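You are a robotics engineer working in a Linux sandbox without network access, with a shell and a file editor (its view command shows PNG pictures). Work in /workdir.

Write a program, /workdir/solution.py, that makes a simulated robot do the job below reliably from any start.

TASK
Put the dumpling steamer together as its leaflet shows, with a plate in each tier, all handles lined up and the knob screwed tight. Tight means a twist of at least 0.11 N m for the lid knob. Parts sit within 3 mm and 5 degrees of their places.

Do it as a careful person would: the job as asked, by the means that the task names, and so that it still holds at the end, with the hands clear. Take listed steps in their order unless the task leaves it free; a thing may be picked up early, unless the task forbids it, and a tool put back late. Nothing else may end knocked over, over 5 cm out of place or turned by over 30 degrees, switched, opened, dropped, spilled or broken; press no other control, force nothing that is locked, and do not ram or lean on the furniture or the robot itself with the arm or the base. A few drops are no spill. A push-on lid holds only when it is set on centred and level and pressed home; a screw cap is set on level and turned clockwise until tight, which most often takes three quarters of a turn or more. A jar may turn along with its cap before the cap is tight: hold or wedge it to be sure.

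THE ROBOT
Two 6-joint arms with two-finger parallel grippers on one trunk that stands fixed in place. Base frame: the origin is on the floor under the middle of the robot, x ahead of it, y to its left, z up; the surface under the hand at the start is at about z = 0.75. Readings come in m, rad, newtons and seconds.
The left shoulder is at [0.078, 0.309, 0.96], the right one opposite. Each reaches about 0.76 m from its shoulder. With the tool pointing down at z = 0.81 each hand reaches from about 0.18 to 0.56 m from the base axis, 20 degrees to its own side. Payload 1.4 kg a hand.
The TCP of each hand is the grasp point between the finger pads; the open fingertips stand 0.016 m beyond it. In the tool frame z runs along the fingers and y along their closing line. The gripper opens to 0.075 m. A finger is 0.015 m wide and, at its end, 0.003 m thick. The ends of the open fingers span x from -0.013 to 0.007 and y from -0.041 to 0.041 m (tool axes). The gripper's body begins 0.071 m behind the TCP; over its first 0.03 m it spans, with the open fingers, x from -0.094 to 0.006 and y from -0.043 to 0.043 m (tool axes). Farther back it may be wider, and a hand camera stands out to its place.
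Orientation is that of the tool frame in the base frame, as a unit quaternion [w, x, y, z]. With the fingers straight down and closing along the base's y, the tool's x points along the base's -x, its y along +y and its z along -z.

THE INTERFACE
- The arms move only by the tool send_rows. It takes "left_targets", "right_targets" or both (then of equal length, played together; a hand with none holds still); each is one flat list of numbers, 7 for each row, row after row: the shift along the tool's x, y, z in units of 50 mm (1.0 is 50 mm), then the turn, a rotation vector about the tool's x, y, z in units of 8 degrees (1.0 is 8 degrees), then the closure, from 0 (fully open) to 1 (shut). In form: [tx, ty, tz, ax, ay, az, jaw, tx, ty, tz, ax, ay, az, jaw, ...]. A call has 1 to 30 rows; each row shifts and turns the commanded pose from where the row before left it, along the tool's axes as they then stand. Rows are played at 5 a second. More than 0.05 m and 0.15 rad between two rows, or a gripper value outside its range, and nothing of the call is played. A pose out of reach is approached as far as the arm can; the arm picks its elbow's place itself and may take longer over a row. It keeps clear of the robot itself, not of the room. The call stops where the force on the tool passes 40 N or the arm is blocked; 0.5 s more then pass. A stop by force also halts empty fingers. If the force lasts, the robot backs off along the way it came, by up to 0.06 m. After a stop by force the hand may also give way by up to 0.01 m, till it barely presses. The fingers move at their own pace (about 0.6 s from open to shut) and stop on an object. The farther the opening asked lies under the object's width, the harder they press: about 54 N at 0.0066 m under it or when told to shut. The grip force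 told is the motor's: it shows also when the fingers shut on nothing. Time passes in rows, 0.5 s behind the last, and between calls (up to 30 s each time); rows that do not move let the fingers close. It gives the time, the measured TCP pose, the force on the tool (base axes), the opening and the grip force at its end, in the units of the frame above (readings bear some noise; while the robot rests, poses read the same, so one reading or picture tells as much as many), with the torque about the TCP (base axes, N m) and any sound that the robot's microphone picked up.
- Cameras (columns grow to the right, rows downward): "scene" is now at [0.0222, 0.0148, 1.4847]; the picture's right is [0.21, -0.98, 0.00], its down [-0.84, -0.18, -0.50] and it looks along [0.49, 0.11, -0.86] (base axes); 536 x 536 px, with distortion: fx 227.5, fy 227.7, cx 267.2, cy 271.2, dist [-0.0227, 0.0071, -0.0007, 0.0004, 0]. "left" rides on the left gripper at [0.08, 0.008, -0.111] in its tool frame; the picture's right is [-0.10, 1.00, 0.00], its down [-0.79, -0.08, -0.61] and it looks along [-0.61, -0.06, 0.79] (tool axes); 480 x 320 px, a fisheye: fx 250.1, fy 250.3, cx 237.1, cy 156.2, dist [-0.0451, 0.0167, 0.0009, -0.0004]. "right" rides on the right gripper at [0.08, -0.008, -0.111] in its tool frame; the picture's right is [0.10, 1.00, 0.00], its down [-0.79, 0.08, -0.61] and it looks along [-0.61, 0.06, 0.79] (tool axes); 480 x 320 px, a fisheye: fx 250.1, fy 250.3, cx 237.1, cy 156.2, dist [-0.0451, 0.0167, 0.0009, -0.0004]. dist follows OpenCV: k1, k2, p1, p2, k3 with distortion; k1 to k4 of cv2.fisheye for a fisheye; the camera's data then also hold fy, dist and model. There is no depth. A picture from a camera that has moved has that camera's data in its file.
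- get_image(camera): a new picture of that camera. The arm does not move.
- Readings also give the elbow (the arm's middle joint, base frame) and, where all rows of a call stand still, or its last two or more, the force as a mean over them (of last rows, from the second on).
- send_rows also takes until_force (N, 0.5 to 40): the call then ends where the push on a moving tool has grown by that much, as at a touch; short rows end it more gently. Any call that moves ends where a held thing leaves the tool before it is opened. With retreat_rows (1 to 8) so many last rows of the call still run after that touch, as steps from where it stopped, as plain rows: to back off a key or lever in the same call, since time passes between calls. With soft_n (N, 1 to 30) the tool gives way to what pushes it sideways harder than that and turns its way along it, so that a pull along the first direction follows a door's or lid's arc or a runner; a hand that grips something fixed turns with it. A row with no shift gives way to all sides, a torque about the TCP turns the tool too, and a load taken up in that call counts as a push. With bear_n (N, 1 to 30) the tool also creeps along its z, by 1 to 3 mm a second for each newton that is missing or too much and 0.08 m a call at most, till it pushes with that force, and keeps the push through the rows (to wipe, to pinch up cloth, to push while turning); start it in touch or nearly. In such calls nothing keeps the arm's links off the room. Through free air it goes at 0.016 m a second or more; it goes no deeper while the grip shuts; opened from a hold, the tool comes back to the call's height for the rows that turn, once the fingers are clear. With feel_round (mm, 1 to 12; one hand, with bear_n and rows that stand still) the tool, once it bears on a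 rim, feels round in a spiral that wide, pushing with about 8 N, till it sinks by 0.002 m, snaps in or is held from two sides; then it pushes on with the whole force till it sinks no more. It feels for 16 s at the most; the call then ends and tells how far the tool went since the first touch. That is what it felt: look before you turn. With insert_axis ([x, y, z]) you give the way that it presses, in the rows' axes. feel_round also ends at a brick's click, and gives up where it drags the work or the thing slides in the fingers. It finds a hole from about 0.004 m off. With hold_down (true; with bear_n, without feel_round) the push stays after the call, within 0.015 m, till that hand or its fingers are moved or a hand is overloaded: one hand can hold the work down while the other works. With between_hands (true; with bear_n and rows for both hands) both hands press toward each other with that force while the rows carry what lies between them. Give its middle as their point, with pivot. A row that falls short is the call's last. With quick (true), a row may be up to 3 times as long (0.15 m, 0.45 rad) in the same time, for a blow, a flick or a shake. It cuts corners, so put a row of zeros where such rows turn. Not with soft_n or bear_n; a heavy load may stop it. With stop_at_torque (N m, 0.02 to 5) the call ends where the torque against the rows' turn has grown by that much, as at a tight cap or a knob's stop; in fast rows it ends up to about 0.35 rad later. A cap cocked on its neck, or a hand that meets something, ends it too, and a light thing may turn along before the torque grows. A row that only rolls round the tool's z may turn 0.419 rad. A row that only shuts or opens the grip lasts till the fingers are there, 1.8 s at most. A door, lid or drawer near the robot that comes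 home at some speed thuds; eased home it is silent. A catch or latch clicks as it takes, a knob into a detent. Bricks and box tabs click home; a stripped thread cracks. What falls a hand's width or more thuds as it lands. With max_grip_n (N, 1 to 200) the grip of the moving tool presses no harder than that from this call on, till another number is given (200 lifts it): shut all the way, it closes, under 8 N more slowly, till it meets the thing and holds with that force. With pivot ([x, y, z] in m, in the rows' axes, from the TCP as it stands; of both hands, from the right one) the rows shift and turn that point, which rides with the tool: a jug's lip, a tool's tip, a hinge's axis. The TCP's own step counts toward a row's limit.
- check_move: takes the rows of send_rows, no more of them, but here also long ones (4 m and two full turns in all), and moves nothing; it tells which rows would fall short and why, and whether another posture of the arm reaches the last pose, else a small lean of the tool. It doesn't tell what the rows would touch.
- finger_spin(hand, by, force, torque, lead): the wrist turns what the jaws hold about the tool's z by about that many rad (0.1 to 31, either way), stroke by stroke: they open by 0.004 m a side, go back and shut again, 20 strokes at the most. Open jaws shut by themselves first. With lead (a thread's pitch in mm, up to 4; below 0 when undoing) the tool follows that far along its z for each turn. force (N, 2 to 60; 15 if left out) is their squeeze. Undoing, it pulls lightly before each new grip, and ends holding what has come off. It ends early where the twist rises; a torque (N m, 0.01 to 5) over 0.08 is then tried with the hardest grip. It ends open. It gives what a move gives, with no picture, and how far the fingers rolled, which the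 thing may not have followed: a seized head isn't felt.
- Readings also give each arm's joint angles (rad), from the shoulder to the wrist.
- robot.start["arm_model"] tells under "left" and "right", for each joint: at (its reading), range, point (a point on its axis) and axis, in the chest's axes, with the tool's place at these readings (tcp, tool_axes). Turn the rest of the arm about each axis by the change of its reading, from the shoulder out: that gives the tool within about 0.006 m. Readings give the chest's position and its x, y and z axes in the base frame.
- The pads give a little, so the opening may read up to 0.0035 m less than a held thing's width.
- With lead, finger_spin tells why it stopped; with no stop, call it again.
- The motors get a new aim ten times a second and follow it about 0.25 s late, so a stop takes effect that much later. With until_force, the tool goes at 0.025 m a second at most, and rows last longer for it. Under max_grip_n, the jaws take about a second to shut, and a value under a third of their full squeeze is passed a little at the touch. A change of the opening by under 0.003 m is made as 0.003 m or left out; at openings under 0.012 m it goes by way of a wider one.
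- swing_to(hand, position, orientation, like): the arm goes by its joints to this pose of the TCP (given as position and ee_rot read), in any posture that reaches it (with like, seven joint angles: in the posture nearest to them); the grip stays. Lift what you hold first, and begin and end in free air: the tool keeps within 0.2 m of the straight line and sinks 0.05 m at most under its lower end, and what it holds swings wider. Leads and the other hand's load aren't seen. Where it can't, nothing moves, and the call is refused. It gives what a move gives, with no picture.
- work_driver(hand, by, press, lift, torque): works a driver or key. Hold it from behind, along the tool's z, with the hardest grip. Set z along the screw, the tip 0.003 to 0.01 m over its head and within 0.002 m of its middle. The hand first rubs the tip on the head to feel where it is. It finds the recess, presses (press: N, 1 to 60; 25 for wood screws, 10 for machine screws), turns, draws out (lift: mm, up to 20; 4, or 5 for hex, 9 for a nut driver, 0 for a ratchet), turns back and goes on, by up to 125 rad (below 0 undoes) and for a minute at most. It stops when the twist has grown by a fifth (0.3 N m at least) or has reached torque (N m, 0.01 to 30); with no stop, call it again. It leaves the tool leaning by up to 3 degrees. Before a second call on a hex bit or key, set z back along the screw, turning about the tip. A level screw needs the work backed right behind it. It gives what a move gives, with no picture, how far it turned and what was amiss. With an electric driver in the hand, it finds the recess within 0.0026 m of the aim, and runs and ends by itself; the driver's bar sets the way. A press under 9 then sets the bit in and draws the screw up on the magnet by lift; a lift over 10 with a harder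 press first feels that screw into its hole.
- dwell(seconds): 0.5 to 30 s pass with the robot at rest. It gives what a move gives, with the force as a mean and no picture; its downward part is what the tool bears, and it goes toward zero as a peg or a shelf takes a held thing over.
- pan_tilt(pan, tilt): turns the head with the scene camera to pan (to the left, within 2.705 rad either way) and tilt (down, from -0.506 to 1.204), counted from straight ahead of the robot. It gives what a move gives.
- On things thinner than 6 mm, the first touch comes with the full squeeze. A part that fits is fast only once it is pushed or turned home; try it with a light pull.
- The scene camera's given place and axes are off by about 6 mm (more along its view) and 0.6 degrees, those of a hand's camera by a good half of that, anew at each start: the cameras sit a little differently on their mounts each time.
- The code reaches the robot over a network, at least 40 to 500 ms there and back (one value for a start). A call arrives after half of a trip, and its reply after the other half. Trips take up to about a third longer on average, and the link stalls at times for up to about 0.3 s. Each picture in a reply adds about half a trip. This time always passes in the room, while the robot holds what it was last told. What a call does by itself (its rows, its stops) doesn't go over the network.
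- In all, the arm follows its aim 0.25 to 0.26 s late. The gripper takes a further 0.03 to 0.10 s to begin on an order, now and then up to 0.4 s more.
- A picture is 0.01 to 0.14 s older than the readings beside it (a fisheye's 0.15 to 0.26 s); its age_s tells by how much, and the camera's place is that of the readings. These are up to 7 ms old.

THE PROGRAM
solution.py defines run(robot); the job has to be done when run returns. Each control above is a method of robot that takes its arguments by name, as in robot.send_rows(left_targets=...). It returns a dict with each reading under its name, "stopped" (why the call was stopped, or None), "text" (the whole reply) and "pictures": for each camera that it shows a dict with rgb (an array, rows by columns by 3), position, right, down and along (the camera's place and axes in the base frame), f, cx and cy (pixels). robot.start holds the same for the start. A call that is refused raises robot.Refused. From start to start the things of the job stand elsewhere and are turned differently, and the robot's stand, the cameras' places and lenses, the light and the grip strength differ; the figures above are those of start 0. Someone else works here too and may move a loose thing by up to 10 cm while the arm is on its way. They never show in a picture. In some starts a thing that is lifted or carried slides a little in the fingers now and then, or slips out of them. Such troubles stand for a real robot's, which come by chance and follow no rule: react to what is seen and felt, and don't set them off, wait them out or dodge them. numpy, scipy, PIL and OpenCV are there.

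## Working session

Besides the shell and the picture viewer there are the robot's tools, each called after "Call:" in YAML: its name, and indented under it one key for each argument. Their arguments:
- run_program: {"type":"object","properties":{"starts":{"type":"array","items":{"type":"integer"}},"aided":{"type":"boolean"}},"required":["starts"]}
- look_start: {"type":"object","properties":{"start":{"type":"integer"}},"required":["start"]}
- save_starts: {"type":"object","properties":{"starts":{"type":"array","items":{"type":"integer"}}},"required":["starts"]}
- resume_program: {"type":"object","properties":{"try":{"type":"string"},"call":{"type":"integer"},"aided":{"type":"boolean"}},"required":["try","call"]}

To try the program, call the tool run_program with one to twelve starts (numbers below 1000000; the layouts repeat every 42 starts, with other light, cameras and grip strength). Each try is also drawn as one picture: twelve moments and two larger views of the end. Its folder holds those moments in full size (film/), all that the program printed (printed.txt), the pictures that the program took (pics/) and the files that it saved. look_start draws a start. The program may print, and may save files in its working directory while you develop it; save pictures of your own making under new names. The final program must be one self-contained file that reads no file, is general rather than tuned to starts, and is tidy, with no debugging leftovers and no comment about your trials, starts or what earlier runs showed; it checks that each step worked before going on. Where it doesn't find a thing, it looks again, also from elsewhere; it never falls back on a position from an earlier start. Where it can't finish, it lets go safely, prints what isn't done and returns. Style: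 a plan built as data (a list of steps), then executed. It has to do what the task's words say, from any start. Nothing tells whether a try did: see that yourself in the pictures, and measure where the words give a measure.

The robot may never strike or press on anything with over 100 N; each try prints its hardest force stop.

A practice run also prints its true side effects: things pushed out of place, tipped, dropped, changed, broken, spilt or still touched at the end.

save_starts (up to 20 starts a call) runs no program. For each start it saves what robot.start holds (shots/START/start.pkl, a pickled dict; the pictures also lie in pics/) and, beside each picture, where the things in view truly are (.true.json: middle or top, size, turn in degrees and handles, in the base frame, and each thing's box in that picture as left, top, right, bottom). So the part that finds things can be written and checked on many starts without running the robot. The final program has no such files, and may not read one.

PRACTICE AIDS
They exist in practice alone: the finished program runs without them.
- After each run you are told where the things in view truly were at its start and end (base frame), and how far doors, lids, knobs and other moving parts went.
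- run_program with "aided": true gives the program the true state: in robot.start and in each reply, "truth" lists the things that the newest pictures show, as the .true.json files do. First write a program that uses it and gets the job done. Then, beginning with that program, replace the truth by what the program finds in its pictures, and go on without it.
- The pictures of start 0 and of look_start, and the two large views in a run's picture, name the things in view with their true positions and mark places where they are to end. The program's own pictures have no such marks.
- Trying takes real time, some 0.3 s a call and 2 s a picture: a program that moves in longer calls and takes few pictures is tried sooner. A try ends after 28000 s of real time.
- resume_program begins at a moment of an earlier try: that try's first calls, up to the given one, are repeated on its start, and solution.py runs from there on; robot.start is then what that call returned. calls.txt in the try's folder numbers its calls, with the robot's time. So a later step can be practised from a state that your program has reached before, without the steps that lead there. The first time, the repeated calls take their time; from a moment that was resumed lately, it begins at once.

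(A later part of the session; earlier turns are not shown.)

```bash
cd /workdir; ls; ls src dev runs | head -150; wc -l src/*.py dev/*.py; cat build.sh
```

```text
build.sh
dev
pics
runs
shots
solution.py
src
start0
dev:
crop.py
e1.py
e2.py
e3.py
e4.py
e4b.py
e5.py
e6.py
e7.py
e8.py
fm.py
kin.py
kin0.py
lib0.py
lib1.py
mkset.py
mont.py
tune.py
vis0.py
vt.py
x1.py
z_debug.py

runs:
003_start0
004_start0
005_start0
006_start0
007_start0
008_start0
009_start0
010_start0
011_start0
012_start1
012_start13
012_start15
012_start20
012_start21
012_start23
012_start27
012_start28
012_start34
012_start36
012_start37
012_start6
013_start0
013_start1
013_start13
013_start6
014_start0
014_start6
015_start6
015_start9
016_start0
016_start1
016_start13
016_start15
016_start20
016_start6

src:
a_geo.py
b_shapes.py
c_vision.py
d_scene.py
e_arm.py
f_hand.py
g_plan.py
h_job.py
   109 src/a_geo.py
   100 src/b_shapes.py
   321 src/c_vision.py
   115 src/d_scene.py
   129 src/e_arm.py
   124 src/f_hand.py
    98 src/g_plan.py
   353 src/h_job.py
    16 dev/crop.py
    36 dev/e1.py
    58 dev/e2.py
    44 dev/e3.py
    22 dev/e4.py
    21 dev/e4b.py
    33 dev/e5.py
    28 dev/e6.py
    31 dev/e7.py
     9 dev/e8.py
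    11 dev/fm.py
    20 dev/kin.py
    27 dev/kin0.py
    41 dev/lib0.py
    20 dev/lib1.py
    23 dev/mkset.py
    14 dev/mont.py
    22 dev/tune.py
    17 dev/vis0.py
    76 dev/vt.py
     9 dev/x1.py
   108 dev/z_debug.py
  2035 total
#!/bin/bash
# usage: build.sh [dev [extra files]]
cd /workdir; cat src/[a-z]_*.py > solution.py
if [ "$1" = dev ]; then shift; cat dev/z_debug.py "$@" >> solution.py; fi
python -c "import ast;ast.parse(open('/workdir/solution.py').read())" && python -m pyflakes solution.py 2>/dev/null | head; wc -l solution.py
```

```bash
cd /workdir; cat src/a_geo.py src/b_shapes.py
```

```text
import itertools
from collections import Counter
from dataclasses import dataclass, field
from functools import cached_property, lru_cache
from itertools import islice

import cv2
import numpy as np
from scipy.spatial.transform import Rotation

MM = 1e-3
DEG = np.pi / 180
UP = np.array([0., 0., 1.])


# ---------------------------------------------------------------- geometry

def rot(vector):
    return Rotation.from_rotvec(vector).as_matrix()


def rotvec(R):
    return Rotation.from_matrix(R).as_rotvec()


def frame(p=(0, 0, 0), R=np.eye(3)):
    T = np.eye(4)
    T[:3, :3], T[:3, 3] = R, p
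    return T


def level(p, yaw=0.):
    return frame(p, rot(UP * yaw))


def inverse(T):
    return frame(-T[:3, :3].T @ T[:3, 3], T[:3, :3].T)


def apply(T, points):
    """Points carried by a frame, or by each of several frames."""
    return np.asarray(points) @ np.swapaxes(T[..., :3, :3], -1, -2) + (T[:3, 3] if T.ndim == 2 else T[..., None, :3, 3])


def shifted(T, step):
    T = T.copy()
    T[..., :3, 3] += step
    return T


def turned(T, vector, centre):
    R = rot(vector)
    return frame(centre + R @ (T[:3, 3] - centre), R @ T[:3, :3])


def between(A, B, shares):
    """Frames on the straight way from A to B."""
    shares = np.asarray(shares, float)[:, None]
    T = np.tile(A, (len(shares), 1, 1))
    T[:, :3, :3] = rot(shares * rotvec(B[:3, :3] @ A[:3, :3].T)) @ A[:3, :3]
    return shifted(T, shares * (B - A)[:3, 3])


def gap(A, B):
    """The distance and the angle between two frames."""
    return np.linalg.norm((B - A)[:3, 3]), np.arccos(np.clip(((A[:3, :3] * B[:3, :3]).sum() - 1) / 2, -1, 1))


def unit(v):
    return v / (np.linalg.norm(v, axis=-1, keepdims=True) + 1e-12)


def heading(angle):
    return np.array([np.cos(angle), np.sin(angle), 0.])


def yaw_of(T):
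    return np.arctan2(T[1, 0] - T[0, 1], T[0, 0] + T[1, 1])


def tilt_of(T):
    return np.arccos(np.clip(T[2, 2], -1, 1))


def wrap(angle, period=2 * np.pi):
    return (angle + period / 2) % period - period / 2


def apart(A, B):
    """Level distance between two frames."""
    return np.linalg.norm(A[:2, 3] - B[:2, 3])


def ring(r, z, n=72):
    a = np.arange(n) * 2 * np.pi / n
    return np.stack([r * np.cos(a), r * np.sin(a), np.full(n, z)], -1)


def lathe(profile, n=32):
    """Points of a turned body; the profile is (radius, height) in mm."""
    return np.vstack([ring(r, z, n) for r, z in profile]) * MM


def rounded_box(centre, half, radius):
    """Points of a box with rounded edges, given in mm."""
    corners = np.array(list(itertools.product((-1, 1), repeat=3)))
    bulge = unit(np.array(list(itertools.product((0, .5, 1), repeat=3)))[1:])
    points = corners[:, None] * (np.array(half) - radius + radius * bulge)
    return (points.reshape(-1, 3) + centre) * MM


# ---------------------------------------------------------------- the parts

@dataclass
class Shape:
    """A part about the middle of its underside: z is its axis, x runs through its handles."""
    radius: float
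    height: float
    solid: list                                  # rings that it fills: inner and outer radius, from, to
    rings: list = field(default_factory=list)    # visible circles: radius, height, half thickness, weight
    walls: list = field(default_factory=list)    # tubes: radius, from, to
    discs: list = field(default_factory=list)    # flat rings: inner radius, outer radius, height
    blacks: list = field(default_factory=list)   # convex black bodies, as points
    steels: list = field(default_factory=list)   # convex bright bodies that only hide others
    lines: list = field(default_factory=list)    # borders of black faces, as chains of points
    handle_z: float = 0.

    @cached_property
    def surface(self):
        points = [lathe([(outer, low), (outer, high)], 24 if outer > 20 else 8) for _, outer, low, high in self.solid]
        if self.handle_z:
            points += [rounded_box((side * 86, 0, self.handle_z / MM), (8, 18, 5), 0)[::26] for side in (1, -1)]
        return np.vstack(points)

    @cached_property
    def pieces(self):
        """Convex bodies that together cover the part."""
        bodies = self.blacks + self.steels
        for inner, outer, low, high in self.solid:
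            corners = lathe(itertools.product((inner, outer), (low, high)), 24).reshape(4, 24, 3)
            bodies += [corners[:, [k - 1, k]].reshape(-1, 3) for k in range(24)] if inner else [corners[2:].reshape(-1, 3)]
        return bodies

    def distance(self, points):
        """How far points in the part's frame lie outside it; below zero they lie within."""
        x, y, z = np.moveaxis(points / MM, -1, 0)
        r = np.hypot(x, y)
        boxes = [(np.maximum(inner - r, r - outer) if inner else r - outer, np.maximum(low - z, z - high))
                 for inner, outer, low, high in self.solid]
        if self.handle_z:
            boxes.append((np.abs(np.abs(x) - 83) - 11, np.abs(y) - 18, np.abs(z - self.handle_z / MM) - 5))
        return np.min([np.linalg.norm(np.maximum(box, 0), axis=0) + np.minimum(np.max(box, 0), 0) for box in boxes], 0) * MM


def handles(z):
    return dict(handle_z=z * MM,
                blacks=[rounded_box((side * 85.9, 0, z), (8.1, 17.7, 5), 3.4) for side in (1, -1)],
                steels=[rounded_box((side * 75.5, 0, z), (4.5, 12, 2.5), .3) for side in (1, -1)])


SHAPES = {
    'pot': Shape(72 * MM, 70 * MM, [(69, 72, 0, 70), (0, 72, 0, 3)],
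                 rings=[(71, 69.6, .85, 1), (72, 1.8, 0, .4)],
                 walls=[(71, 0, 67)], discs=[(0, 70, 2)], **handles(55.1)),
    'tier': Shape(72 * MM, 52 * MM, [(69, 72, 10, 52), (61, 68, 0, 13)],
                  rings=[(71, 51.7, .85, 1), (61.8, 12.9, 0, .6), (69.2, 13.8, 0, .4), (71.8, 9.4, 0, .4), (61.8, 0, 0, .5)],
                  walls=[(71, 11, 49), (65, 1, 11)], discs=[(63, 71, 12)], **handles(39.4)),
    'lid': Shape(72 * MM, 44 * MM, [(0, 72, 10, 17), (0, 68, 0, 10), (0, 62, 0, 23), (0, 48, 0, 28), (0, 30, 0, 32), (0, 3, 0, 44)],
                 rings=[(72, 11.9, 0, 1)],
                 walls=[(66.5, 1, 10)], discs=[(0, 71, 11), (0, 60, 18), (0, 45, 24), (0, 25, 29)], **handles(15.1)),
    'plate': Shape(67 * MM, 25 * MM, [(0, 67, 0, 3), (0, 8, 0, 25)],
                   rings=[(67, 2.6, 0, 1), (62.2, 2, 0, .5)], discs=[(0, 66, 1)],
                   blacks=[lathe([(8.1, 20.6), (8.1, 25.1)]), lathe([(6.8, 4), (6.8, 20.6)])]),
    'knob': Shape(16 * MM, 24 * MM, [(0, 16, 15, 24), (0, 11, 0, 15)],
                  blacks=[lathe([(15.7, 15.6), (15.7, 22.4), (8, 24)]), lathe([(10.9, 0), (10.9, 15.6)])]),
}

# The border of an open finger as its hand's camera sees it, in the tool's frame.
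FINGER_BORDER = np.array([(-41, 38.2, -31), (-29.8, 38.3, -13.3), (-15.6, 37.3, 1.9), (-3.6, 37.4, 15.6),
                          (4.9, 37.9, 16.7), (6, 40.2, 16.9), (5.9, 45.2, -9.8), (6.2, 50, -22.8), (5.6, 60.9, -47)]) * MM
SHAPES['fingers'] = Shape(0, 0, [], lines=[FINGER_BORDER, FINGER_BORDER[::-1] * [1, -1, 1]])

# Sections of a finger from its tip back: z, x from, x to, thickness (mm).
FINGER = [(16.5, -4, 6, 3), (2, -16, 6, 5.5), (-10, -27, 6, 8), (-23, -36, 6, 12.5), (-47, -52, 6, 24), (-71, -62, 6, 26)]
BODY = rounded_box((-44, 0, -86), (50, 45, 15), 0)
RACK = rounded_box((0, 0, -70), (6, 45, 10), 0)
WRIST = np.array([-44, 0, -166]) * MM
OPEN = 75 * MM


def finger_pieces(opening):
    for side in (1, -1):
        for piece in (FINGER[:3], FINGER[2:5], FINGER[4:]):
            yield np.array([(x, side * (opening / 2 / MM + y), z)
                            for z, x0, x1, thick in piece for x in (x0, x1) for y in (0, thick)]) * MM


@dataclass(eq=False)
class Part:
    kind: str
    T: np.ndarray

    @property
    def shape(self):
        return SHAPES[self.kind]

    @property
    def p(self):
        return self.T[:3, 3]
```

```bash
cd /workdir; cat src/c_vision.py
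```

```text
# ---------------------------------------------------------------- pictures

class View:
    """One picture and its camera; T is the camera's frame and is corrected by fitting."""

    def __init__(self, picture):
        u, _, v = np.linalg.svd(np.array([picture[k] for k in ('right', 'down', 'along')], float).T)
        self.T = frame(picture['position'], u @ v)
        self.f = np.array([picture['f'], picture['fy']])
        self.c = np.array([picture['cx'], picture['cy']])
        self.k = picture['dist']
        self.fisheye = picture['model'] == 'fisheye'
        self.rgb = picture['rgb']
        self.grey = cv2.GaussianBlur(self.rgb.astype(np.float32).mean(2), (0, 0), .6)
        self.bright = cv2.GaussianBlur(self.grey, (0, 0), 2) + .25 * np.median(self.grey)
        self.slope = np.dstack([cv2.Scharr(self.grey, -1, 1, 0), cv2.Scharr(self.grey, -1, 0, 1)]) / 32
        self.noise = np.percentile(np.abs(self.slope), 40) * 1.6
        self.open = np.zeros(self.grey.shape, np.uint8)
        self.open[3:-3, 3:-3] = 1
        if self.fisheye:
            rows, columns = np.indices(self.grey.shape)
            self.open[np.hypot(columns - self.c[0], rows - self.c[1]) > 252] = 0
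        self.pivot = np.zeros(3)
        self.sigma = np.array([6 * MM] * 3 + [.6 * DEG] * 3)

    def lens(self, X):
        """Pixels of points given in the camera's frame."""
        k = self.k
        if self.fisheye:
            r = np.hypot(X[..., 0], X[..., 1]) + 1e-12
            t = np.arctan2(r, X[..., 2])
            t2 = t * t
            return X[..., :2] * (t * (1 + t2 * (k[0] + t2 * (k[1] + t2 * (k[2] + t2 * k[3])))) / r)[..., None] * self.f + self.c
        depth = np.maximum(X[..., 2], .01)
        x, y = X[..., 0] / depth, X[..., 1] / depth
        r2 = x * x + y * y
        g = 1 + r2 * (k[0] + r2 * (k[1] + r2 * k[4]))
        return np.stack([x * g + 2 * k[2] * x * y + k[3] * (r2 + 2 * x * x),
                         y * g + k[2] * (r2 + 2 * y * y) + 2 * k[3] * x * y], -1) * self.f + self.c

    def project(self, points):
        return self.lens((points - self.T[:3, 3]) @ self.T[:3, :3])

    def shows(self, pixels):
        return sample(self.open, pixels, cv2.INTER_NEAREST) > 0

    def blank(self, points, margin):
        """Leaves out the part of the picture that a convex body covers."""
        border = Outline(points, self.T[:3, 3])
        pixels = self.project(np.vstack([border.loop, border.samples(60)[0]]))
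        hull = cv2.convexHull(np.clip(pixels, -2000, 2000).round().astype(np.int32))
        cv2.fillConvexPoly(self.open, hull, 0)
        cv2.polylines(self.open, [hull], True, 0, 2 * margin)

    def blank_all(self, T, bodies, margin):
        for points in bodies:
            self.blank(apply(T, points), margin)
        self.__dict__.pop('edge_maps', None)

    @cached_property
    def edge_maps(self):
        """Softened edge strength for 16 directions of the normal; first of steel edges, then of black ones."""
        maps = []
        for black in (False, True):
            for k in range(16 if black else 8):
                c, s, _ = heading(k * np.pi / 8)
                across = self.slope @ np.float32([c, s])
                edge = self.strength(across if black else np.abs(across), self.slope @ np.float32([-s, c]), self.bright, black)
                edge = cv2.dilate(np.float32(edge * self.open), np.ones((3, 3)))
                maps.append((cv2.GaussianBlur(edge, (0, 0), 1.5) - .7 * cv2.blur(edge, (25, 25))) * self.open)
        return np.array(maps[:8] + maps)

    def strength(self, across, along, bright, black):
        contrast = (across - .7 * np.abs(along) - self.noise) / (bright + 1)
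        return np.clip(np.where(black, (contrast - .02) / .07, contrast / .03), 0, 1)


def sample(image, pixels, how=cv2.INTER_LINEAR):
    """The image's values at pixels of any array shape."""
    flat = np.asarray(pixels, np.float32).reshape(-1, 2)
    n = len(flat)
    grid = np.zeros((n // 1024 + 1, 1024, 2), np.float32)
    grid.reshape(-1, 2)[:n] = flat
    values = cv2.remap(image, grid, None, how).reshape(-1, *image.shape[2:])[:n]
    return values.reshape(pixels.shape[:-1] + image.shape[2:])


class Outline:
    """The silhouette of a convex body, seen from a point."""

    def __init__(self, points, eye):
        self.eye, self.middle = eye, points.mean(0)
        w = unit(self.middle - eye)
        u = unit(np.cross(w, [.6, .64, .48]))
        self.axes = np.array([u, np.cross(w, u), w])
        flat = self.flatten(points)
        order = cv2.convexHull((flat * 1e3).astype(np.float32), returnPoints=False)[:, 0]
        self.loop, self.flat = points[np.r_[order, order[0]]], flat[np.r_[order, order[0]]]

    def flatten(self, points):
        X = (points - self.eye) @ self.axes.T
        return X[:, :2] / np.maximum(X[:, 2:], 1e-3)

    def covers(self, points, margin):
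        sides = unit(np.diff(self.flat, axis=0))
        normals = np.stack([sides[:, 1], -sides[:, 0]], -1)
        return (self.flatten(points) @ normals.T - (self.flat[:-1] * normals).sum(1)).max(1) < margin

    def hides(self, points, margin):
        return self.covers(points, margin) & ((points - self.middle) @ self.axes[2] > 0)

    def samples(self, n):
        """Evenly spaced points and the steps between them, such that the outside lies on the left."""
        way = np.r_[0, np.cumsum(np.linalg.norm(np.diff(self.flat, axis=0), axis=1))]
        at = (np.arange(n)[:, None] + [0, -.2, .2]) % n * way[-1] / n
        X = np.stack([np.interp(at, way, self.loop[:, i]) for i in range(3)], -1)
        return X[:, 0], (X[:, 2] - X[:, 1]) * 2.5


class Sight:
    """One part as seen from one point, in the part's own frame."""

    def __init__(self, part, eye):
        self.part, self.into = part, inverse(part.T)
        self.eye = apply(self.into, eye)
        self.blacks = [Outline(b, self.eye) for b in part.shape.blacks]
        self.steels = [Outline(b, self.eye) for b in part.shape.steels]

    def hides(self, points, margin, but=None):
        eye, rays = self.eye, points - self.eye
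        end = 1 - 3 * MM / np.linalg.norm(rays, axis=1)
        hidden = np.zeros(len(points), bool)
        a, b = (rays[:, :2] ** 2).sum(1) + 1e-12, rays[:, :2] @ eye[:2]
        for r, low, high in np.array(self.part.shape.walls) * MM:
            square = b * b - a * (eye[:2] @ eye[:2] - r * r)
            for sign in (-1, 1):
                t = (sign * np.sqrt(np.abs(square)) - b) / a
                z = eye[2] + t * rays[:, 2]
                hidden |= (square > 0) & (t > 0) & (t < end) & (z > low) & (z < high)
        for inner, outer, z in np.array(self.part.shape.discs) * MM:
            t = (z - eye[2]) / (rays[:, 2] + 1e-12)
            r = np.linalg.norm(eye[:2] + t[:, None] * rays[:, :2], axis=1)
            hidden |= (t > 0) & (t < end) & (r > inner) & (r < outer)
        for body in self.blacks:
            if body is not but:
                hidden |= body.hides(points, margin) if but is None else body.covers(points, margin)
        for body in self.steels:
            hidden |= body.hides(points, 0) if but is None else body.covers(points, margin)
        return hidden

    def edges(self, margin):
        """Rows of point (3), step to the next point (3), weight, black or not and group; in the room's frame."""
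        shape, out = self.part.shape, []

        def add(points, steps, weight, body=None):
            rows = np.c_[points, steps, np.tile([weight, body is not None, len(out)], (len(points), 1))]
            out.append(rows[~self.hides(points, margin, body)])

        for r, z, bead, weight in shape.rings:
            points = ring(r, z) * MM
            steps, rays = np.cross(UP, points) * 2 * np.pi / len(points), points - self.eye
            aside = unit(np.cross(steps, rays)) * np.maximum(bead * MM, .6 * margin * np.linalg.norm(rays, axis=1))[:, None]
            for side in ((1, -1) if bead else (0,)):
                add(points + side * aside, steps, weight)
        for body in self.blacks:
            add(*body.samples(32), 1.5, body)
        for chain in shape.lines:
            for start, step in zip(chain, np.diff(chain, axis=0)):
                n = int(np.linalg.norm(step) / (3 * MM)) + 1
                add(start + (np.arange(n)[:, None] + .5) * step / n, np.tile(step / n, (n, 1)), 1.5, chain)
        for r, low, high in np.array(shape.walls[:1]) * MM:
            away = np.linalg.norm(self.eye[:2])
            if away > 1.1 * r and high - low > 20 * MM:
                heights = np.arange(low + 3 * MM, high - 2 * MM, 5 * MM)
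                for sign in (-1, 1):
                    side = heading(np.arctan2(self.eye[1], self.eye[0]) + sign * np.arccos(shape.radius / away))
                    add(side * shape.radius + heights[:, None] * UP, np.tile(UP * 5 * MM, (len(heights), 1)), .7)
        rows = np.vstack(out)
        rows[:, :3], rows[:, 3:6] = apply(self.part.T, rows[:, :3]), rows[:, 3:6] @ self.part.T[:3, :3].T
        return rows


class Edges:
    """The edges of one part that a view should show."""

    def __init__(self, view, sight, others, masked=True):
        margin = 1.5 / view.f[0]
        rows = sight.edges(margin)
        for other in others:
            if other is not sight and len(rows):
                rows = rows[~other.hides(apply(other.into, rows[:, :3]), margin)]
        pixels = view.project(rows[:, :3])
        if masked:
            keep = view.shows(pixels)
            rows, pixels = rows[keep], pixels[keep]
        steps = (view.project(rows[:, :3] + rows[:, 3:6] * .1) - pixels) * 10
        self.view, self.points, self.pixels, self.along = view, rows[:, :3], pixels, unit(steps)
        self.normal = np.stack([self.along[:, 1], -self.along[:, 0]], -1)
        self.length = np.linalg.norm(steps, axis=1)
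        self.weight = rows[:, 6] * np.minimum(self.length / 4, 1)
        self.black, self.group = rows[:, 7] > 0, rows[:, 8]

    def match(self, spread):
        """For each point: how far the picture's edge lies along its normal, and how sure that is (0 to 1)."""
        view = self.view
        offsets = np.arange(-2.5 * spread - .5, 2.5 * spread + .6, .5)
        line = self.pixels[:, None] + self.normal[:, None] * offsets[:, None]
        reach = self.along[:, None] * np.minimum(self.length * .35, 2.5)[:, None, None]
        slope = sum(sample(view.slope, line + s * reach) for s in (-1, 0, 1)) / 3
        across = (slope * self.normal[:, None]).sum(-1)
        across = np.where(self.black[:, None], across, np.abs(across))
        strength = view.strength(across, (slope * self.along[:, None]).sum(-1), sample(view.bright, line), self.black[:, None])
        before, here, after = across[:, :-2], across[:, 1:-1], across[:, 2:]
        peak = (here > before) & (here >= after) & view.shows(line[:, 1:-1])
        where = offsets[1:-1] + peak * .25 * (before - after) / np.minimum(before - 2 * here + after, -1e-6)
        belief = peak * strength[:, 1:-1] * np.exp(-.5 * (where / spread) ** 2)
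        pull = belief ** 2
        return (pull * where).sum(1) / (pull.sum(1) + 1e-9), belief.max(1, initial=0)

    def sensitivity(self):
        """Pixels along the normal for each metre that a point moves."""
        moved = self.view.project(self.points[:, None] + np.eye(3) * 1e-5)
        return ((moved - self.pixels[:, None]) * self.normal[:, None]).sum(-1) * 1e5


def edges_of(view, parts, around=(), masked=True):
    sights = [Sight(part, view.T[:3, 3]) for part in [*parts, *around]]
    return [Edges(view, sight, sights, masked) for sight in sights[:len(parts)]]


def refine(views, groups, spreads, around=(), priors=None):
    """Corrects cameras and parts together, so that the models' edges meet those in the pictures.

    groups: (parts, sigma) for each set of parts that moves as one; sigma tells how far it may lie from
    where it is believed: three shifts and three turns in the room's axes. priors: the believed frames,
    if they are not the present ones. Returns the covariance of all corrections."""
    parts = [part for members, _ in groups for part in members]
    owner = [len(views) + g for g, (members, _) in enumerate(groups) for _ in members]
    bodies = [[view] for view in views] + [members for members, _ in groups]
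    pivots = [view.pivot for view in views] + [np.zeros(3)] * len(groups)
    priors = priors or [members[0].T for members in bodies]
    firmness = 1 / np.concatenate([view.sigma for view in views] + [sigma for _, sigma in groups]) ** 2
    for spread in spreads:
        centres = [apply(members[0].T, pivot) for members, pivot in zip(bodies, pivots)]
        strayed = np.concatenate([np.r_[centre - apply(prior, pivot), rotvec(members[0].T[:3, :3] @ prior[:3, :3].T)]
                                  for members, centre, prior, pivot in zip(bodies, centres, priors, pivots)])
        H, g = np.diag(firmness), -firmness * strayed
        for v, view in enumerate(views):
            for edges, b in zip(edges_of(view, parts, around), owner):
                offset, belief = edges.match(spread)
                G = edges.sensitivity()
                J = np.zeros((len(G), len(g)))
                for body, sign in ((v, -1), (b, 1)):
                    J[:, 6 * body:6 * body + 6] = sign * np.c_[G, np.cross(edges.points - centres[body], G)]
                weight = edges.weight * belief / (spread * spread + 1)
                H += J.T @ (J * weight[:, None])
                g += J.T @ (offset * weight)
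        for members, centre, step in zip(bodies, centres, np.linalg.solve(H, g).reshape(-1, 6)):
            for member in members:
                member.T = shifted(turned(member.T, step[3:], centre), step[:3])
    return np.linalg.inv(H)


def support(view, parts, around=(), spread=.8):
    """For each part: the weight of its edges that the picture confirms and that it should show; steel, black."""
    out = []
    for edges in edges_of(view, parts, around):
        found = edges.match(spread)[1] * edges.weight
        out.append([[found[which].sum(), edges.weight[which].sum()] for which in (~edges.black, edges.black)])
    return np.array(out)


def search(view, parts, around, reach, count):
    """The best few frames of the camera for these parts, among all that are turned by up to `reach`."""
    found = edges_of(view, parts, around, masked=False)
    points, normal, black, weight = (np.concatenate([getattr(e, name) for e in found])
                                     for name in ('points', 'normal', 'black', 'weight'))
    layer = np.round(np.arctan2(normal[:, 1], normal[:, 0]) * 8 / np.pi).astype(int) % 16 + 16 * black
    eye, gaze = view.T[:3, 3], unit(points.mean(0) - view.T[:3, 3])
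    side = unit(np.cross(gaze, view.T[:3, 1]))
    steps = np.arange(-reach, reach + 1e-9, 3 / view.f[0])
    turns = rot((steps[:, None, None] * side + steps[:, None] * np.cross(gaze, side)).reshape(-1, 3)) @ view.T[:3, :3]
    nearer = np.array([-8, 0, 8]) * MM
    scores = []
    for shift in nearer:
        pixels = view.lens((points - eye - gaze * shift) @ turns).round().astype(int)
        columns, rows = np.clip(pixels, 0, np.array(view.grey.shape[::-1]) - 1).transpose(2, 0, 1)
        scores.append(view.edge_maps[layer, rows, columns] @ weight)
    best, depth = np.max(scores, 0), np.argmax(scores, 0)
    grid = np.float32(best.reshape(len(steps), -1))
    peaks = np.flatnonzero(grid >= cv2.dilate(grid, np.ones((3, 3))))
    return [frame(eye + gaze * nearer[depth[i]], turns[i]) for i in peaks[np.argsort(-best[peaks])][:count]]


def quality(found):
    """From the sums of `support`: the share of a part's edges that were seen; black edges must not be missing."""
    (steel, steel_due), (black, black_due) = found
    return (steel + black - .5 * (black_due - black)) / (steel_due + black_due + 8)


def locate(view, parts, sigma, around=(), reach=9 * DEG, leans=()):
    """Finds parts that stand as one in a view and corrects them and the camera. Returns the fit's quality.

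    It starts from what is believed, from the best turns of the camera within reach, and from these leans of the parts."""
    bodies = [view, *parts]
    before = [body.T for body in bodies]

    def fit(frames, spreads=(4, 3, 2, 1.5, 1.2, 1)):
        for body, T in zip(bodies, frames):
            body.T = T
        refine([view], [(parts, sigma)], spreads, around, before[:2])
        return quality(support(view, parts, around).sum(0)), [body.T for body in bodies]

    starts = [view.T] + (search(view, parts, around, reach, 4) if reach else [])
    fits = sorted((fit([start] + before[1:]) for start in starts), key=lambda found: -found[0])
    for (_, (camera, *frames)), lean in itertools.product(fits[:2], leans):
        middle = apply(frames[0], UP * part_middle(parts[0].kind))
        fits.append(fit([camera] + [turned(T, lean, middle) for T in frames]))
    return fit(max(fits, key=lambda found: found[0])[1], (1.5, 1, 1))[0]
```

```bash
cd /workdir; cat src/d_scene.py src/e_arm.py src/f_hand.py
```

```text
# ---------------------------------------------------------------- finding the parts from the head

TABLE = .75
BOARD = 8 * MM
CELL = 2.5 * MM
GRID = np.stack(np.meshgrid(np.arange(.05, .86, CELL), np.arange(-.56, .86, CELL), indexing='ij'), -1)
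FIXED = np.full(6, 1e-6)


def spread_of(shift, lift, tilt, yaw):
    """How far a part may lie from where it is believed: mm sideways, mm up or down, degrees, degrees."""
    return np.array([shift * MM, shift * MM, lift * MM, tilt * DEG, tilt * DEG, yaw * DEG]) + 1e-6


def from_above(view, image, z):
    """The image as a map of the level plane at height z."""
    return sample(image, view.project(np.dstack([GRID, np.full(GRID.shape[:2], z)])))


def darkness(view):
    """How much darker small spots are than their surroundings, from 0 to 1."""
    ground = cv2.morphologyEx(view.grey, cv2.MORPH_CLOSE, cv2.getStructuringElement(cv2.MORPH_ELLIPSE, (21, 21)))
    return np.clip(((ground - view.grey) / (ground + 5) - .2) / .3, 0, 1) * view.open


def colourless(view):
    """A map of where the view shows nothing coloured: the kit, its boards and the table are all grey."""
    colour = np.log(from_above(view, cv2.GaussianBlur(np.float32(view.rgb), (0, 0), 2), TABLE) + 10)
    colour -= colour.mean(2, keepdims=True)
    return np.linalg.norm(colour - np.median(colour, (0, 1)), axis=2) < .16


def proposals(view, kind, z, count):
    """Frames at which a part of this kind may stand with its underside at height z, the likeliest first."""
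    shape = SHAPES[kind]

    def at(image, offset):
        return np.roll(image, -np.round(offset[:2] / CELL).astype(int), (0, 1))

    dark = from_above(view, darkness(view), z + (shape.handle_z or .7 * shape.height))
    yaw = np.zeros(dark.shape)
    if kind == 'knob':
        shade = np.log(from_above(view, view.grey, z + .7 * shape.height) + 5)
        inside = np.max([at(shade, d) for d in np.vstack([ring(.009, 0, 8), ring(.004, 0, 4)])], 0)
        score = np.percentile([at(shade, d) for d in ring(.026, 0, 16)], 25, 0) - inside
        score = score * (cv2.blur(dark, (5, 5)) > .3)
    else:
        radius, height = np.array(shape.rings[0][:2]) * MM
        slope = np.dstack(np.gradient(np.log(from_above(view, view.grey, z + height) + 20)))
        score = 0
        for d in ring(1, 0, 36):
            edge = np.clip((np.abs(slope @ d[:2]) - .7 * np.abs(slope @ [-d[1], d[0]])) / .04, 0, 1)
            edge = cv2.GaussianBlur(edge, (0, 0), 1.3) - .6 * cv2.blur(edge, (15, 15))
            score = score + at(edge, d * radius) / 24
        dark = cv2.GaussianBlur(dark, (0, 0), 1.7)
        if shape.handle_z:
            yaws = np.arange(0, 2 * np.pi, 4 * DEG)
            pairs = np.array([.65 * at(dark, heading(a) * .086) + .35 * at(dark, heading(a) * -.086) for a in yaws])
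            dark, yaw = pairs.max(0) - .7 * pairs.mean(0), yaws[pairs.argmax(0)]
        score = score + .7 * dark
    score = np.float32(score * colourless(view))
    peaks = np.argwhere((score >= cv2.dilate(score, np.ones((15, 15)))) & (score > .1)
                        & (GRID[..., 0] > .13) & (GRID[..., 0] < .78))
    peaks = peaks[np.argsort(-score[tuple(peaks.T)])][:count]
    return [level([*GRID[i, j], z], yaw[i, j]) for i, j in peaks]


def settle(view, parts, sigma, around=()):
    """Fits parts that stand as one to a view whose camera stays as it is. Returns the fit's quality."""
    loose, view.sigma = view.sigma, FIXED
    refine([view], [(parts, sigma)], (3, 2, 1.5, 1, 1), around)
    view.sigma = loose
    return quality(support(view, parts, around).sum(0))


def candidates(view, kind, around=(), heights=(TABLE + BOARD / 2,)):
    """(quality, part) for the places where this kind of part may lie, level or leaning; the best first."""
    found = []
    for T in (T for z in heights for T in proposals(view, kind, z, 9)):
        fits = []
        for lean in [np.zeros(3), *ring(6 * DEG, 0, 4)][:1 if kind == 'pot' else 5]:
            part = Part(kind, turned(T, lean, T[:3, 3] + UP * part_middle(kind)))
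            fits.append((settle(view, [part], spread_of(8, 3, 2.5, 8), around) - .03 * lean.any(), part))
            if fits[0][0] < .2:
                break
        found.append(max(fits, key=lambda fit: fit[0]))
    return sorted(found, key=lambda fit: -fit[0])


def part_middle(kind):
    return SHAPES[kind].height * .75


def best_set(options, wanted, gap=.11):
    """One candidate for each wanted kind, none overlapping another, with the highest quality in all."""
    least = .38
    choices = []
    for kind in sorted(set(wanted)):
        good = [fit for fit in options[kind] if fit[0] > least][:wanted.count(kind) + 3]
        choices.append([c for n in range(wanted.count(kind) + 1) for c in itertools.combinations(good, n)])
    sets = [()]
    for choice in choices:
        sets = [have + more for have in sets for more in choice
                if all(a is b or apart(a[1].T, b[1].T) > gap for a in have + more for b in more)]
    return [part for _, part in max(sets, key=lambda fits: sum(q - least for q, _ in fits))]


def knob_places(view, around):
    """Black spots of the knob's size that belong to none of the parts around, the likeliest first."""
    taken = [apply(part.T, body.mean(0)) for part in around for body in part.shape.blacks]
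    taken = view.project(np.array(taken).reshape(-1, 3))
    return [Part('knob', T) for T in proposals(view, 'knob', TABLE + BOARD / 2, 30) if T[0, 3] < .72 and -.46 < T[1, 3] < .72
            and np.linalg.norm(taken - view.project(T[:3, 3] + UP * .017), axis=1).min(initial=99) > 6]


# ---------------------------------------------------------------- reach and room of an arm

SIGN = {'left': 1, 'right': -1}
JOINT_LOW = np.array([-2.58, -1.535, .035, -1.535, .035, -2.059])
JOINT_HIGH = np.array([3.02, 2.059, 3.054, 1.535, 3.106, 2.059])
SHOULDER = np.array([.06, .3, .96])
UPPER_ARM, FOREARM, CRANK = .264, np.hypot(.245, .06), np.arctan2(.06, .245)
DOWN = np.diag([-1., 1., -1.])
WALL_Y = -.48


def tool(p, yaw, tilt):
    """A tool frame whose fingers point down, leaning by `tilt` toward the heading `yaw`, and close level."""
    return frame(p, rot(UP * yaw) @ rot([0, -tilt, 0]) @ DOWN)


def joints(side, T):
    """The six joint angles for tool frames; out of reach, the elbow's angle falls below its range."""
    sign, R = SIGN[side], T[..., :3, :3]
    wrist = T[..., :3, 3] + R @ WRIST - SHOULDER * [1, sign, 1]
    swing = np.arctan2(wrist[..., 1], wrist[..., 0])
    out = np.stack([np.cos(swing), np.sin(swing), 0 * swing], -1)
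    axes = np.stack([out, np.cross(UP, out), 0 * out + UP], -2) @ R @ DOWN
    pitch = np.arctan2(axes[..., 0, 2], axes[..., 2, 2])
    ahead = np.hypot(wrist[..., 0], wrist[..., 1]) - .02 + .074 * np.sin(pitch)
    above = wrist[..., 2] + .074 * np.cos(pitch)
    stretch = (ahead ** 2 + above ** 2 - UPPER_ARM ** 2 - FOREARM ** 2) / (2 * UPPER_ARM * FOREARM)
    bend = np.arccos(np.clip(stretch, -1, 1))
    shoulder = np.arctan2(ahead, above) - np.arctan2(FOREARM * np.sin(bend), UPPER_ARM + FOREARM * np.cos(bend))
    elbow = bend + CRANK + 2 * np.minimum(1 - stretch, 0)
    return np.stack([-sign * swing, shoulder, elbow, pitch - shoulder - elbow + np.pi,
                     np.pi / 2 - sign * np.arcsin(np.clip(axes[..., 1, 2], -1, 1)),
                     sign * np.arctan2(axes[..., 1, 0], axes[..., 1, 1])], -1)


def tool_at(side, q):
    """The tool frame for six joint angles."""
    sign = SIGN[side]
    T = level(SHOULDER * [1, sign, 1], -sign * q[0])
    for offset, turn in (((.02, 0, 0), (0, q[1], 0)), (UP * UPPER_ARM, (0, q[2] - CRANK, 0)),
                         (UP * FOREARM, (0, q[3] + CRANK - np.pi, 0)), (UP * -.074, (sign * (q[4] - np.pi / 2), 0, 0))):
        T = T @ frame(offset, rot(turn))
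    return T @ frame(R=rot(UP * sign * q[5]) @ DOWN) @ frame(-WRIST)


def joint_room(side, T):
    """For tool frames: the least room (rad) that any joint has left; a nearly straight elbow counts double."""
    q = joints(side, T)
    return np.minimum(np.minimum(q - JOINT_LOW, JOINT_HIGH - q).min(-1), (q[..., 2] - CRANK - .3) / 2)


def forearm(side, T):
    """For tool frames: points along the forearm."""
    swing, shoulder, elbow = np.moveaxis(joints(side, T)[..., None, :3], -1, 0)
    along = np.linspace(0, FOREARM, 5)
    ahead = .02 + UPPER_ARM * np.sin(shoulder) + along * np.sin(shoulder + elbow - CRANK)
    above = UPPER_ARM * np.cos(shoulder) + along * np.cos(shoulder + elbow - CRANK)
    return (np.stack([ahead * np.cos(swing), -ahead * np.sin(swing), above], -1) + SHOULDER) * [1, SIGN[side], 1]


@lru_cache
def hand_balls(opening_mm):
    """The hand as balls in the tool's frame: x, y, z, radius."""
    sections = np.array(FINGER)[::-1]
    balls = [(x, 0 + y, -86, 20) for x in (-78, -44, -10) for y in (-28, 28)]
    balls += [(-44, 0, -125, 38), (-44, 0, -166, 42), (80, 0, -111, 24), (92, 0, -127, 20), (40, 0, -115, 14)]
    for z in (16.5, 12, 7, 2, -4, -10, -17, -24, -35, -47, -59, -71):
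        x0, x1, thick = (np.interp(z, sections[:, 0], sections[:, i]) for i in (1, 2, 3))
        balls += [(x, side * (opening_mm / 2 + y), z, 0)
                  for side in (1, -1) for x in np.linspace(x0, x1, 3) for y in (0, thick)]
    return np.array(balls) * MM


def clearance(side, frames, opening, parts, load=None, floor=TABLE + BOARD, balls=None):
    """For each tool frame: how far hand, forearm and load stay from the parts, the table, the wall and given balls."""
    own = hand_balls(round(opening / MM))
    if load is not None:
        own = np.vstack([own, np.c_[load, np.zeros(len(load))]])
    points = np.concatenate([apply(frames, own[:, :3]), forearm(side, frames)], 1)
    radii = np.r_[own[:, 3], [.045] * 5]
    room = np.minimum(points[..., 2] - floor, points[..., 1] - WALL_Y) - radii
    for part in parts:
        near = np.linalg.norm(points - part.p - UP * .03, axis=-1) - radii < .14
        if near.any():
            distance = part.shape.distance(apply(inverse(part.T), points[near])) - np.broadcast_to(radii, near.shape)[near]
            room[near] = np.minimum(room[near], distance)
    if balls is not None:
        room = np.minimum(room, (np.linalg.norm(points[:, :, None] - balls[:, :3], axis=-1) - balls[:, 3]).min(-1) - radii)
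    return room.min(1)


def sweep(way, step=.012, turn=5 * DEG):
    """Frames close together along a way of frames."""
    out = [way[0][None]]
    for A, B in zip(way, way[1:]):
        n = int(np.max(np.divide(gap(A, B), (step, turn)))) + 1
        out.append(between(A, B, np.arange(1, n + 1) / n))
    return np.concatenate(out)


def route(side, start, goal, room_at, wanted=.02):
    """The shortest of many tried ways from start to goal that is in reach and keeps clear, or None."""
    ends = np.array([start, goal])
    reach, (room_start, room_goal) = min(.04, joint_room(side, ends).min() - .02), room_at(ends)
    random = np.random.default_rng(0)
    tries = [(np.array([0, 0, up]), np.array([0, 0, up + rise]), 0, 1)
             for rise in [(start - goal)[2, 3]] for up in max(0, -rise) + np.arange(0, .16, .02)]
    for size in np.linspace(.02, .2, 250):
        a, b = random.normal(0, size / 2, (2, 3)) + UP * size / 2
        tries.append((a, b, *np.sort(random.choice([0, 0, .3, .7, 1, 1], 2))))
    ways = []
    for a, b, *shares in tries:
        vias = between(start, goal, shares)
        vias[:, :3, 3] = start[:3, 3] + a, goal[:3, 3] + b
        way = np.array([start, *vias, goal])
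        ways.append((np.linalg.norm(np.diff(way[:, :3, 3], axis=0), axis=1).sum() + vias[:, 2, 3].max(), way))
    for way in [ends] + [way for _, way in sorted(ways, key=lambda way: way[0])]:
        if joint_room(side, way).min() < reach:
            continue
        frames = sweep(way)
        if joint_room(side, frames).min() < reach:
            continue
        from_start, from_goal = (np.linalg.norm(frames[:, :3, 3] - T[:3, 3], axis=1) for T in ends)
        least = np.minimum(wanted, np.minimum(room_start + from_start / 4, room_goal + from_goal / 4) - 2 * MM)
        if all((room_at(frames[k::4]) >= least[k::4]).all() for k in range(min(4, len(frames)))):
            return list(way[1:])
    return None


# ---------------------------------------------------------------- a hand and its camera

MOUNT = {'right': frame([.0804, -.0079, -.1106], rot([-.53357, -.48381, 1.41545]))}
MOUNT['left'] = np.diag([1., -1, 1, 1]) @ MOUNT['right'] @ np.diag([-1., 1, 1, 1])
FOUND = {'pot': .25, 'tier': .25, 'plate': .25, 'lid': .25, 'knob': .25}
SURE = {'pot': .4, 'tier': .45, 'plate': .45, 'lid': .45, 'knob': .45}
FRICTION = np.array([2.5, 6, 4.5, 4, 3.5, 3]) * 1e-3    # how far each joint stays behind its order (rad)
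SLOW = dict(step=4 * MM, turn=1.5 * DEG)


class Trouble(Exception):
    """Something did not work out; the step may be tried again."""


class Hand:
    """An arm with its gripper and camera. Its true tool frame T is the reading, corrected by the last look."""

    def __init__(self, robot, side, readings):
        self.robot, self.side, self.readings = robot, side, readings
        self.mount, self.bias = MOUNT[side], np.eye(4)
        self.aim, self.lag, self.opening = self.read, np.zeros(6), OPEN
        self.load = self.grip = None

    def reading(self, name):
        return self.readings[f'{self.side}_{name}']

    @property
    def read(self):
        return frame(self.reading('position'), Rotation.from_quat(np.roll(self.reading('ee_rot'), -1)).as_matrix())

    @property
    def T(self):
        return self.read @ self.bias

    @property
    def width(self):
        return self.reading('gripper_width')

    def carry_load(self):
        if self.load:
            self.load.T = self.T @ inverse(self.grip)

    def play(self, steps, **options):
        """Sends steps (frames, each relative to the one before) as rows."""
        rows = [[*D[:3, 3] / .05, *rotvec(D[:3, :3]) / (8 * DEG), 1 - self.opening / OPEN] for D in steps]
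        for k in range(0, len(rows), 30):
            self.readings.update(self.robot.send_rows(**{self.side + '_targets': np.ravel(rows[k:k + 30]).tolist()}, **options))
            self.carry_load()
            if self.readings['stopped']:
                self.aim, self.lag = self.read, np.zeros(6)
                raise Trouble(f'the {self.side} hand {self.readings["stopped"]}')

    def move(self, way, step=.035, turn=6 * DEG, onward=False, **options):
        """Takes the tool through these frames. With `onward` it goes on from its last aim, as it must when in touch."""
        frames = sweep([self.aim if onward else self.read, *(way @ inverse(self.bias))], step, turn)
        angles, orders = joints(self.side, frames), []
        for T, q, change in zip(frames, angles, np.diff(angles, axis=0, prepend=angles[:1])):
            self.lag = np.clip(self.lag + 4 * change, -FRICTION, FRICTION)
            orders.append(T @ inverse(tool_at(self.side, q)) @ tool_at(self.side, q + self.lag))
        self.aim = frames[-1]
        self.play([inverse(A) @ B for A, B in zip(orders, orders[1:])] + [np.eye(4)], **options)

    def reach(self, goal, within, tries=4):
        """Brings the tool to a frame nearby, in free air, making up for what the soft joints leave out."""
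        for _ in range(tries):
            distance, angle = gap(self.T, goal)
            if distance < within and angle < 1.5 * DEG:
                break
            self.move([goal], step=.012, turn=4 * DEG)

    def set_jaws(self, opening, force=200):
        self.opening = opening
        self.play([np.eye(4)], max_grip_n=force)

    def take(self, part, force):
        self.set_jaws(0, force)
        self.load, self.grip = part, inverse(part.T) @ self.T

    def let_go(self, opening):
        self.load = self.grip = None
        self.set_jaws(opening)

    def picture(self):
        return View(self.robot.get_image(camera=self.side)['pictures'][self.side])

    def calibrate(self):
        """Finds how the camera sits on the hand, from the open fingers in its picture."""
        view, fingers = self.picture(), [Part('fingers', np.eye(4))]
        view.T, view.sigma = self.mount, spread_of(4, 4, .4, .4)
        refine([view], [(fingers, FIXED)], (10, 8, 6, 4, 3, 2, 1.5, 1, 1))
        self.mount = view.T
        return quality(support(view, fingers)[0]) > .3

    def view(self):
        """A new picture with the hand and its load left out. It also finds how the load now sits in the fingers."""
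        view = self.picture()
        view.T = self.T @ self.mount
        view.blank_all(self.T, (*finger_pieces(self.width), BODY, RACK), 2)
        if self.load:
            self.find_load(view)
            view.blank_all(self.load.T, self.load.shape.pieces, 2)
        view.pivot, view.sigma = apply(inverse(self.mount), WRIST), spread_of(5, 5, 2.5, 2.5)
        return view

    def find_load(self, view):
        camera = view.T
        view.sigma = spread_of(.1, .1, 1, 1)
        for reach, leans in ((0, ()), (7 * DEG, ring(10 * DEG, 0, 6))):
            self.carry_load()
            score = locate(view, [self.load], spread_of(2, 2, 3, 3), (), reach, leans)
            grip, view.T = inverse(self.load.T) @ view.T @ inverse(self.mount), camera
            if score > SURE[self.load.kind]:
                break
        if score < FOUND[self.load.kind]:
            raise Trouble(f'the {self.load.kind} is not in the {self.side} hand')
        self.grip = grip
        self.carry_load()

    def trust(self, view):
        """Takes a fitted view's camera as the truth about where the hand is."""
        self.bias = inverse(self.read) @ view.T @ inverse(self.mount)
        self.carry_load()
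```

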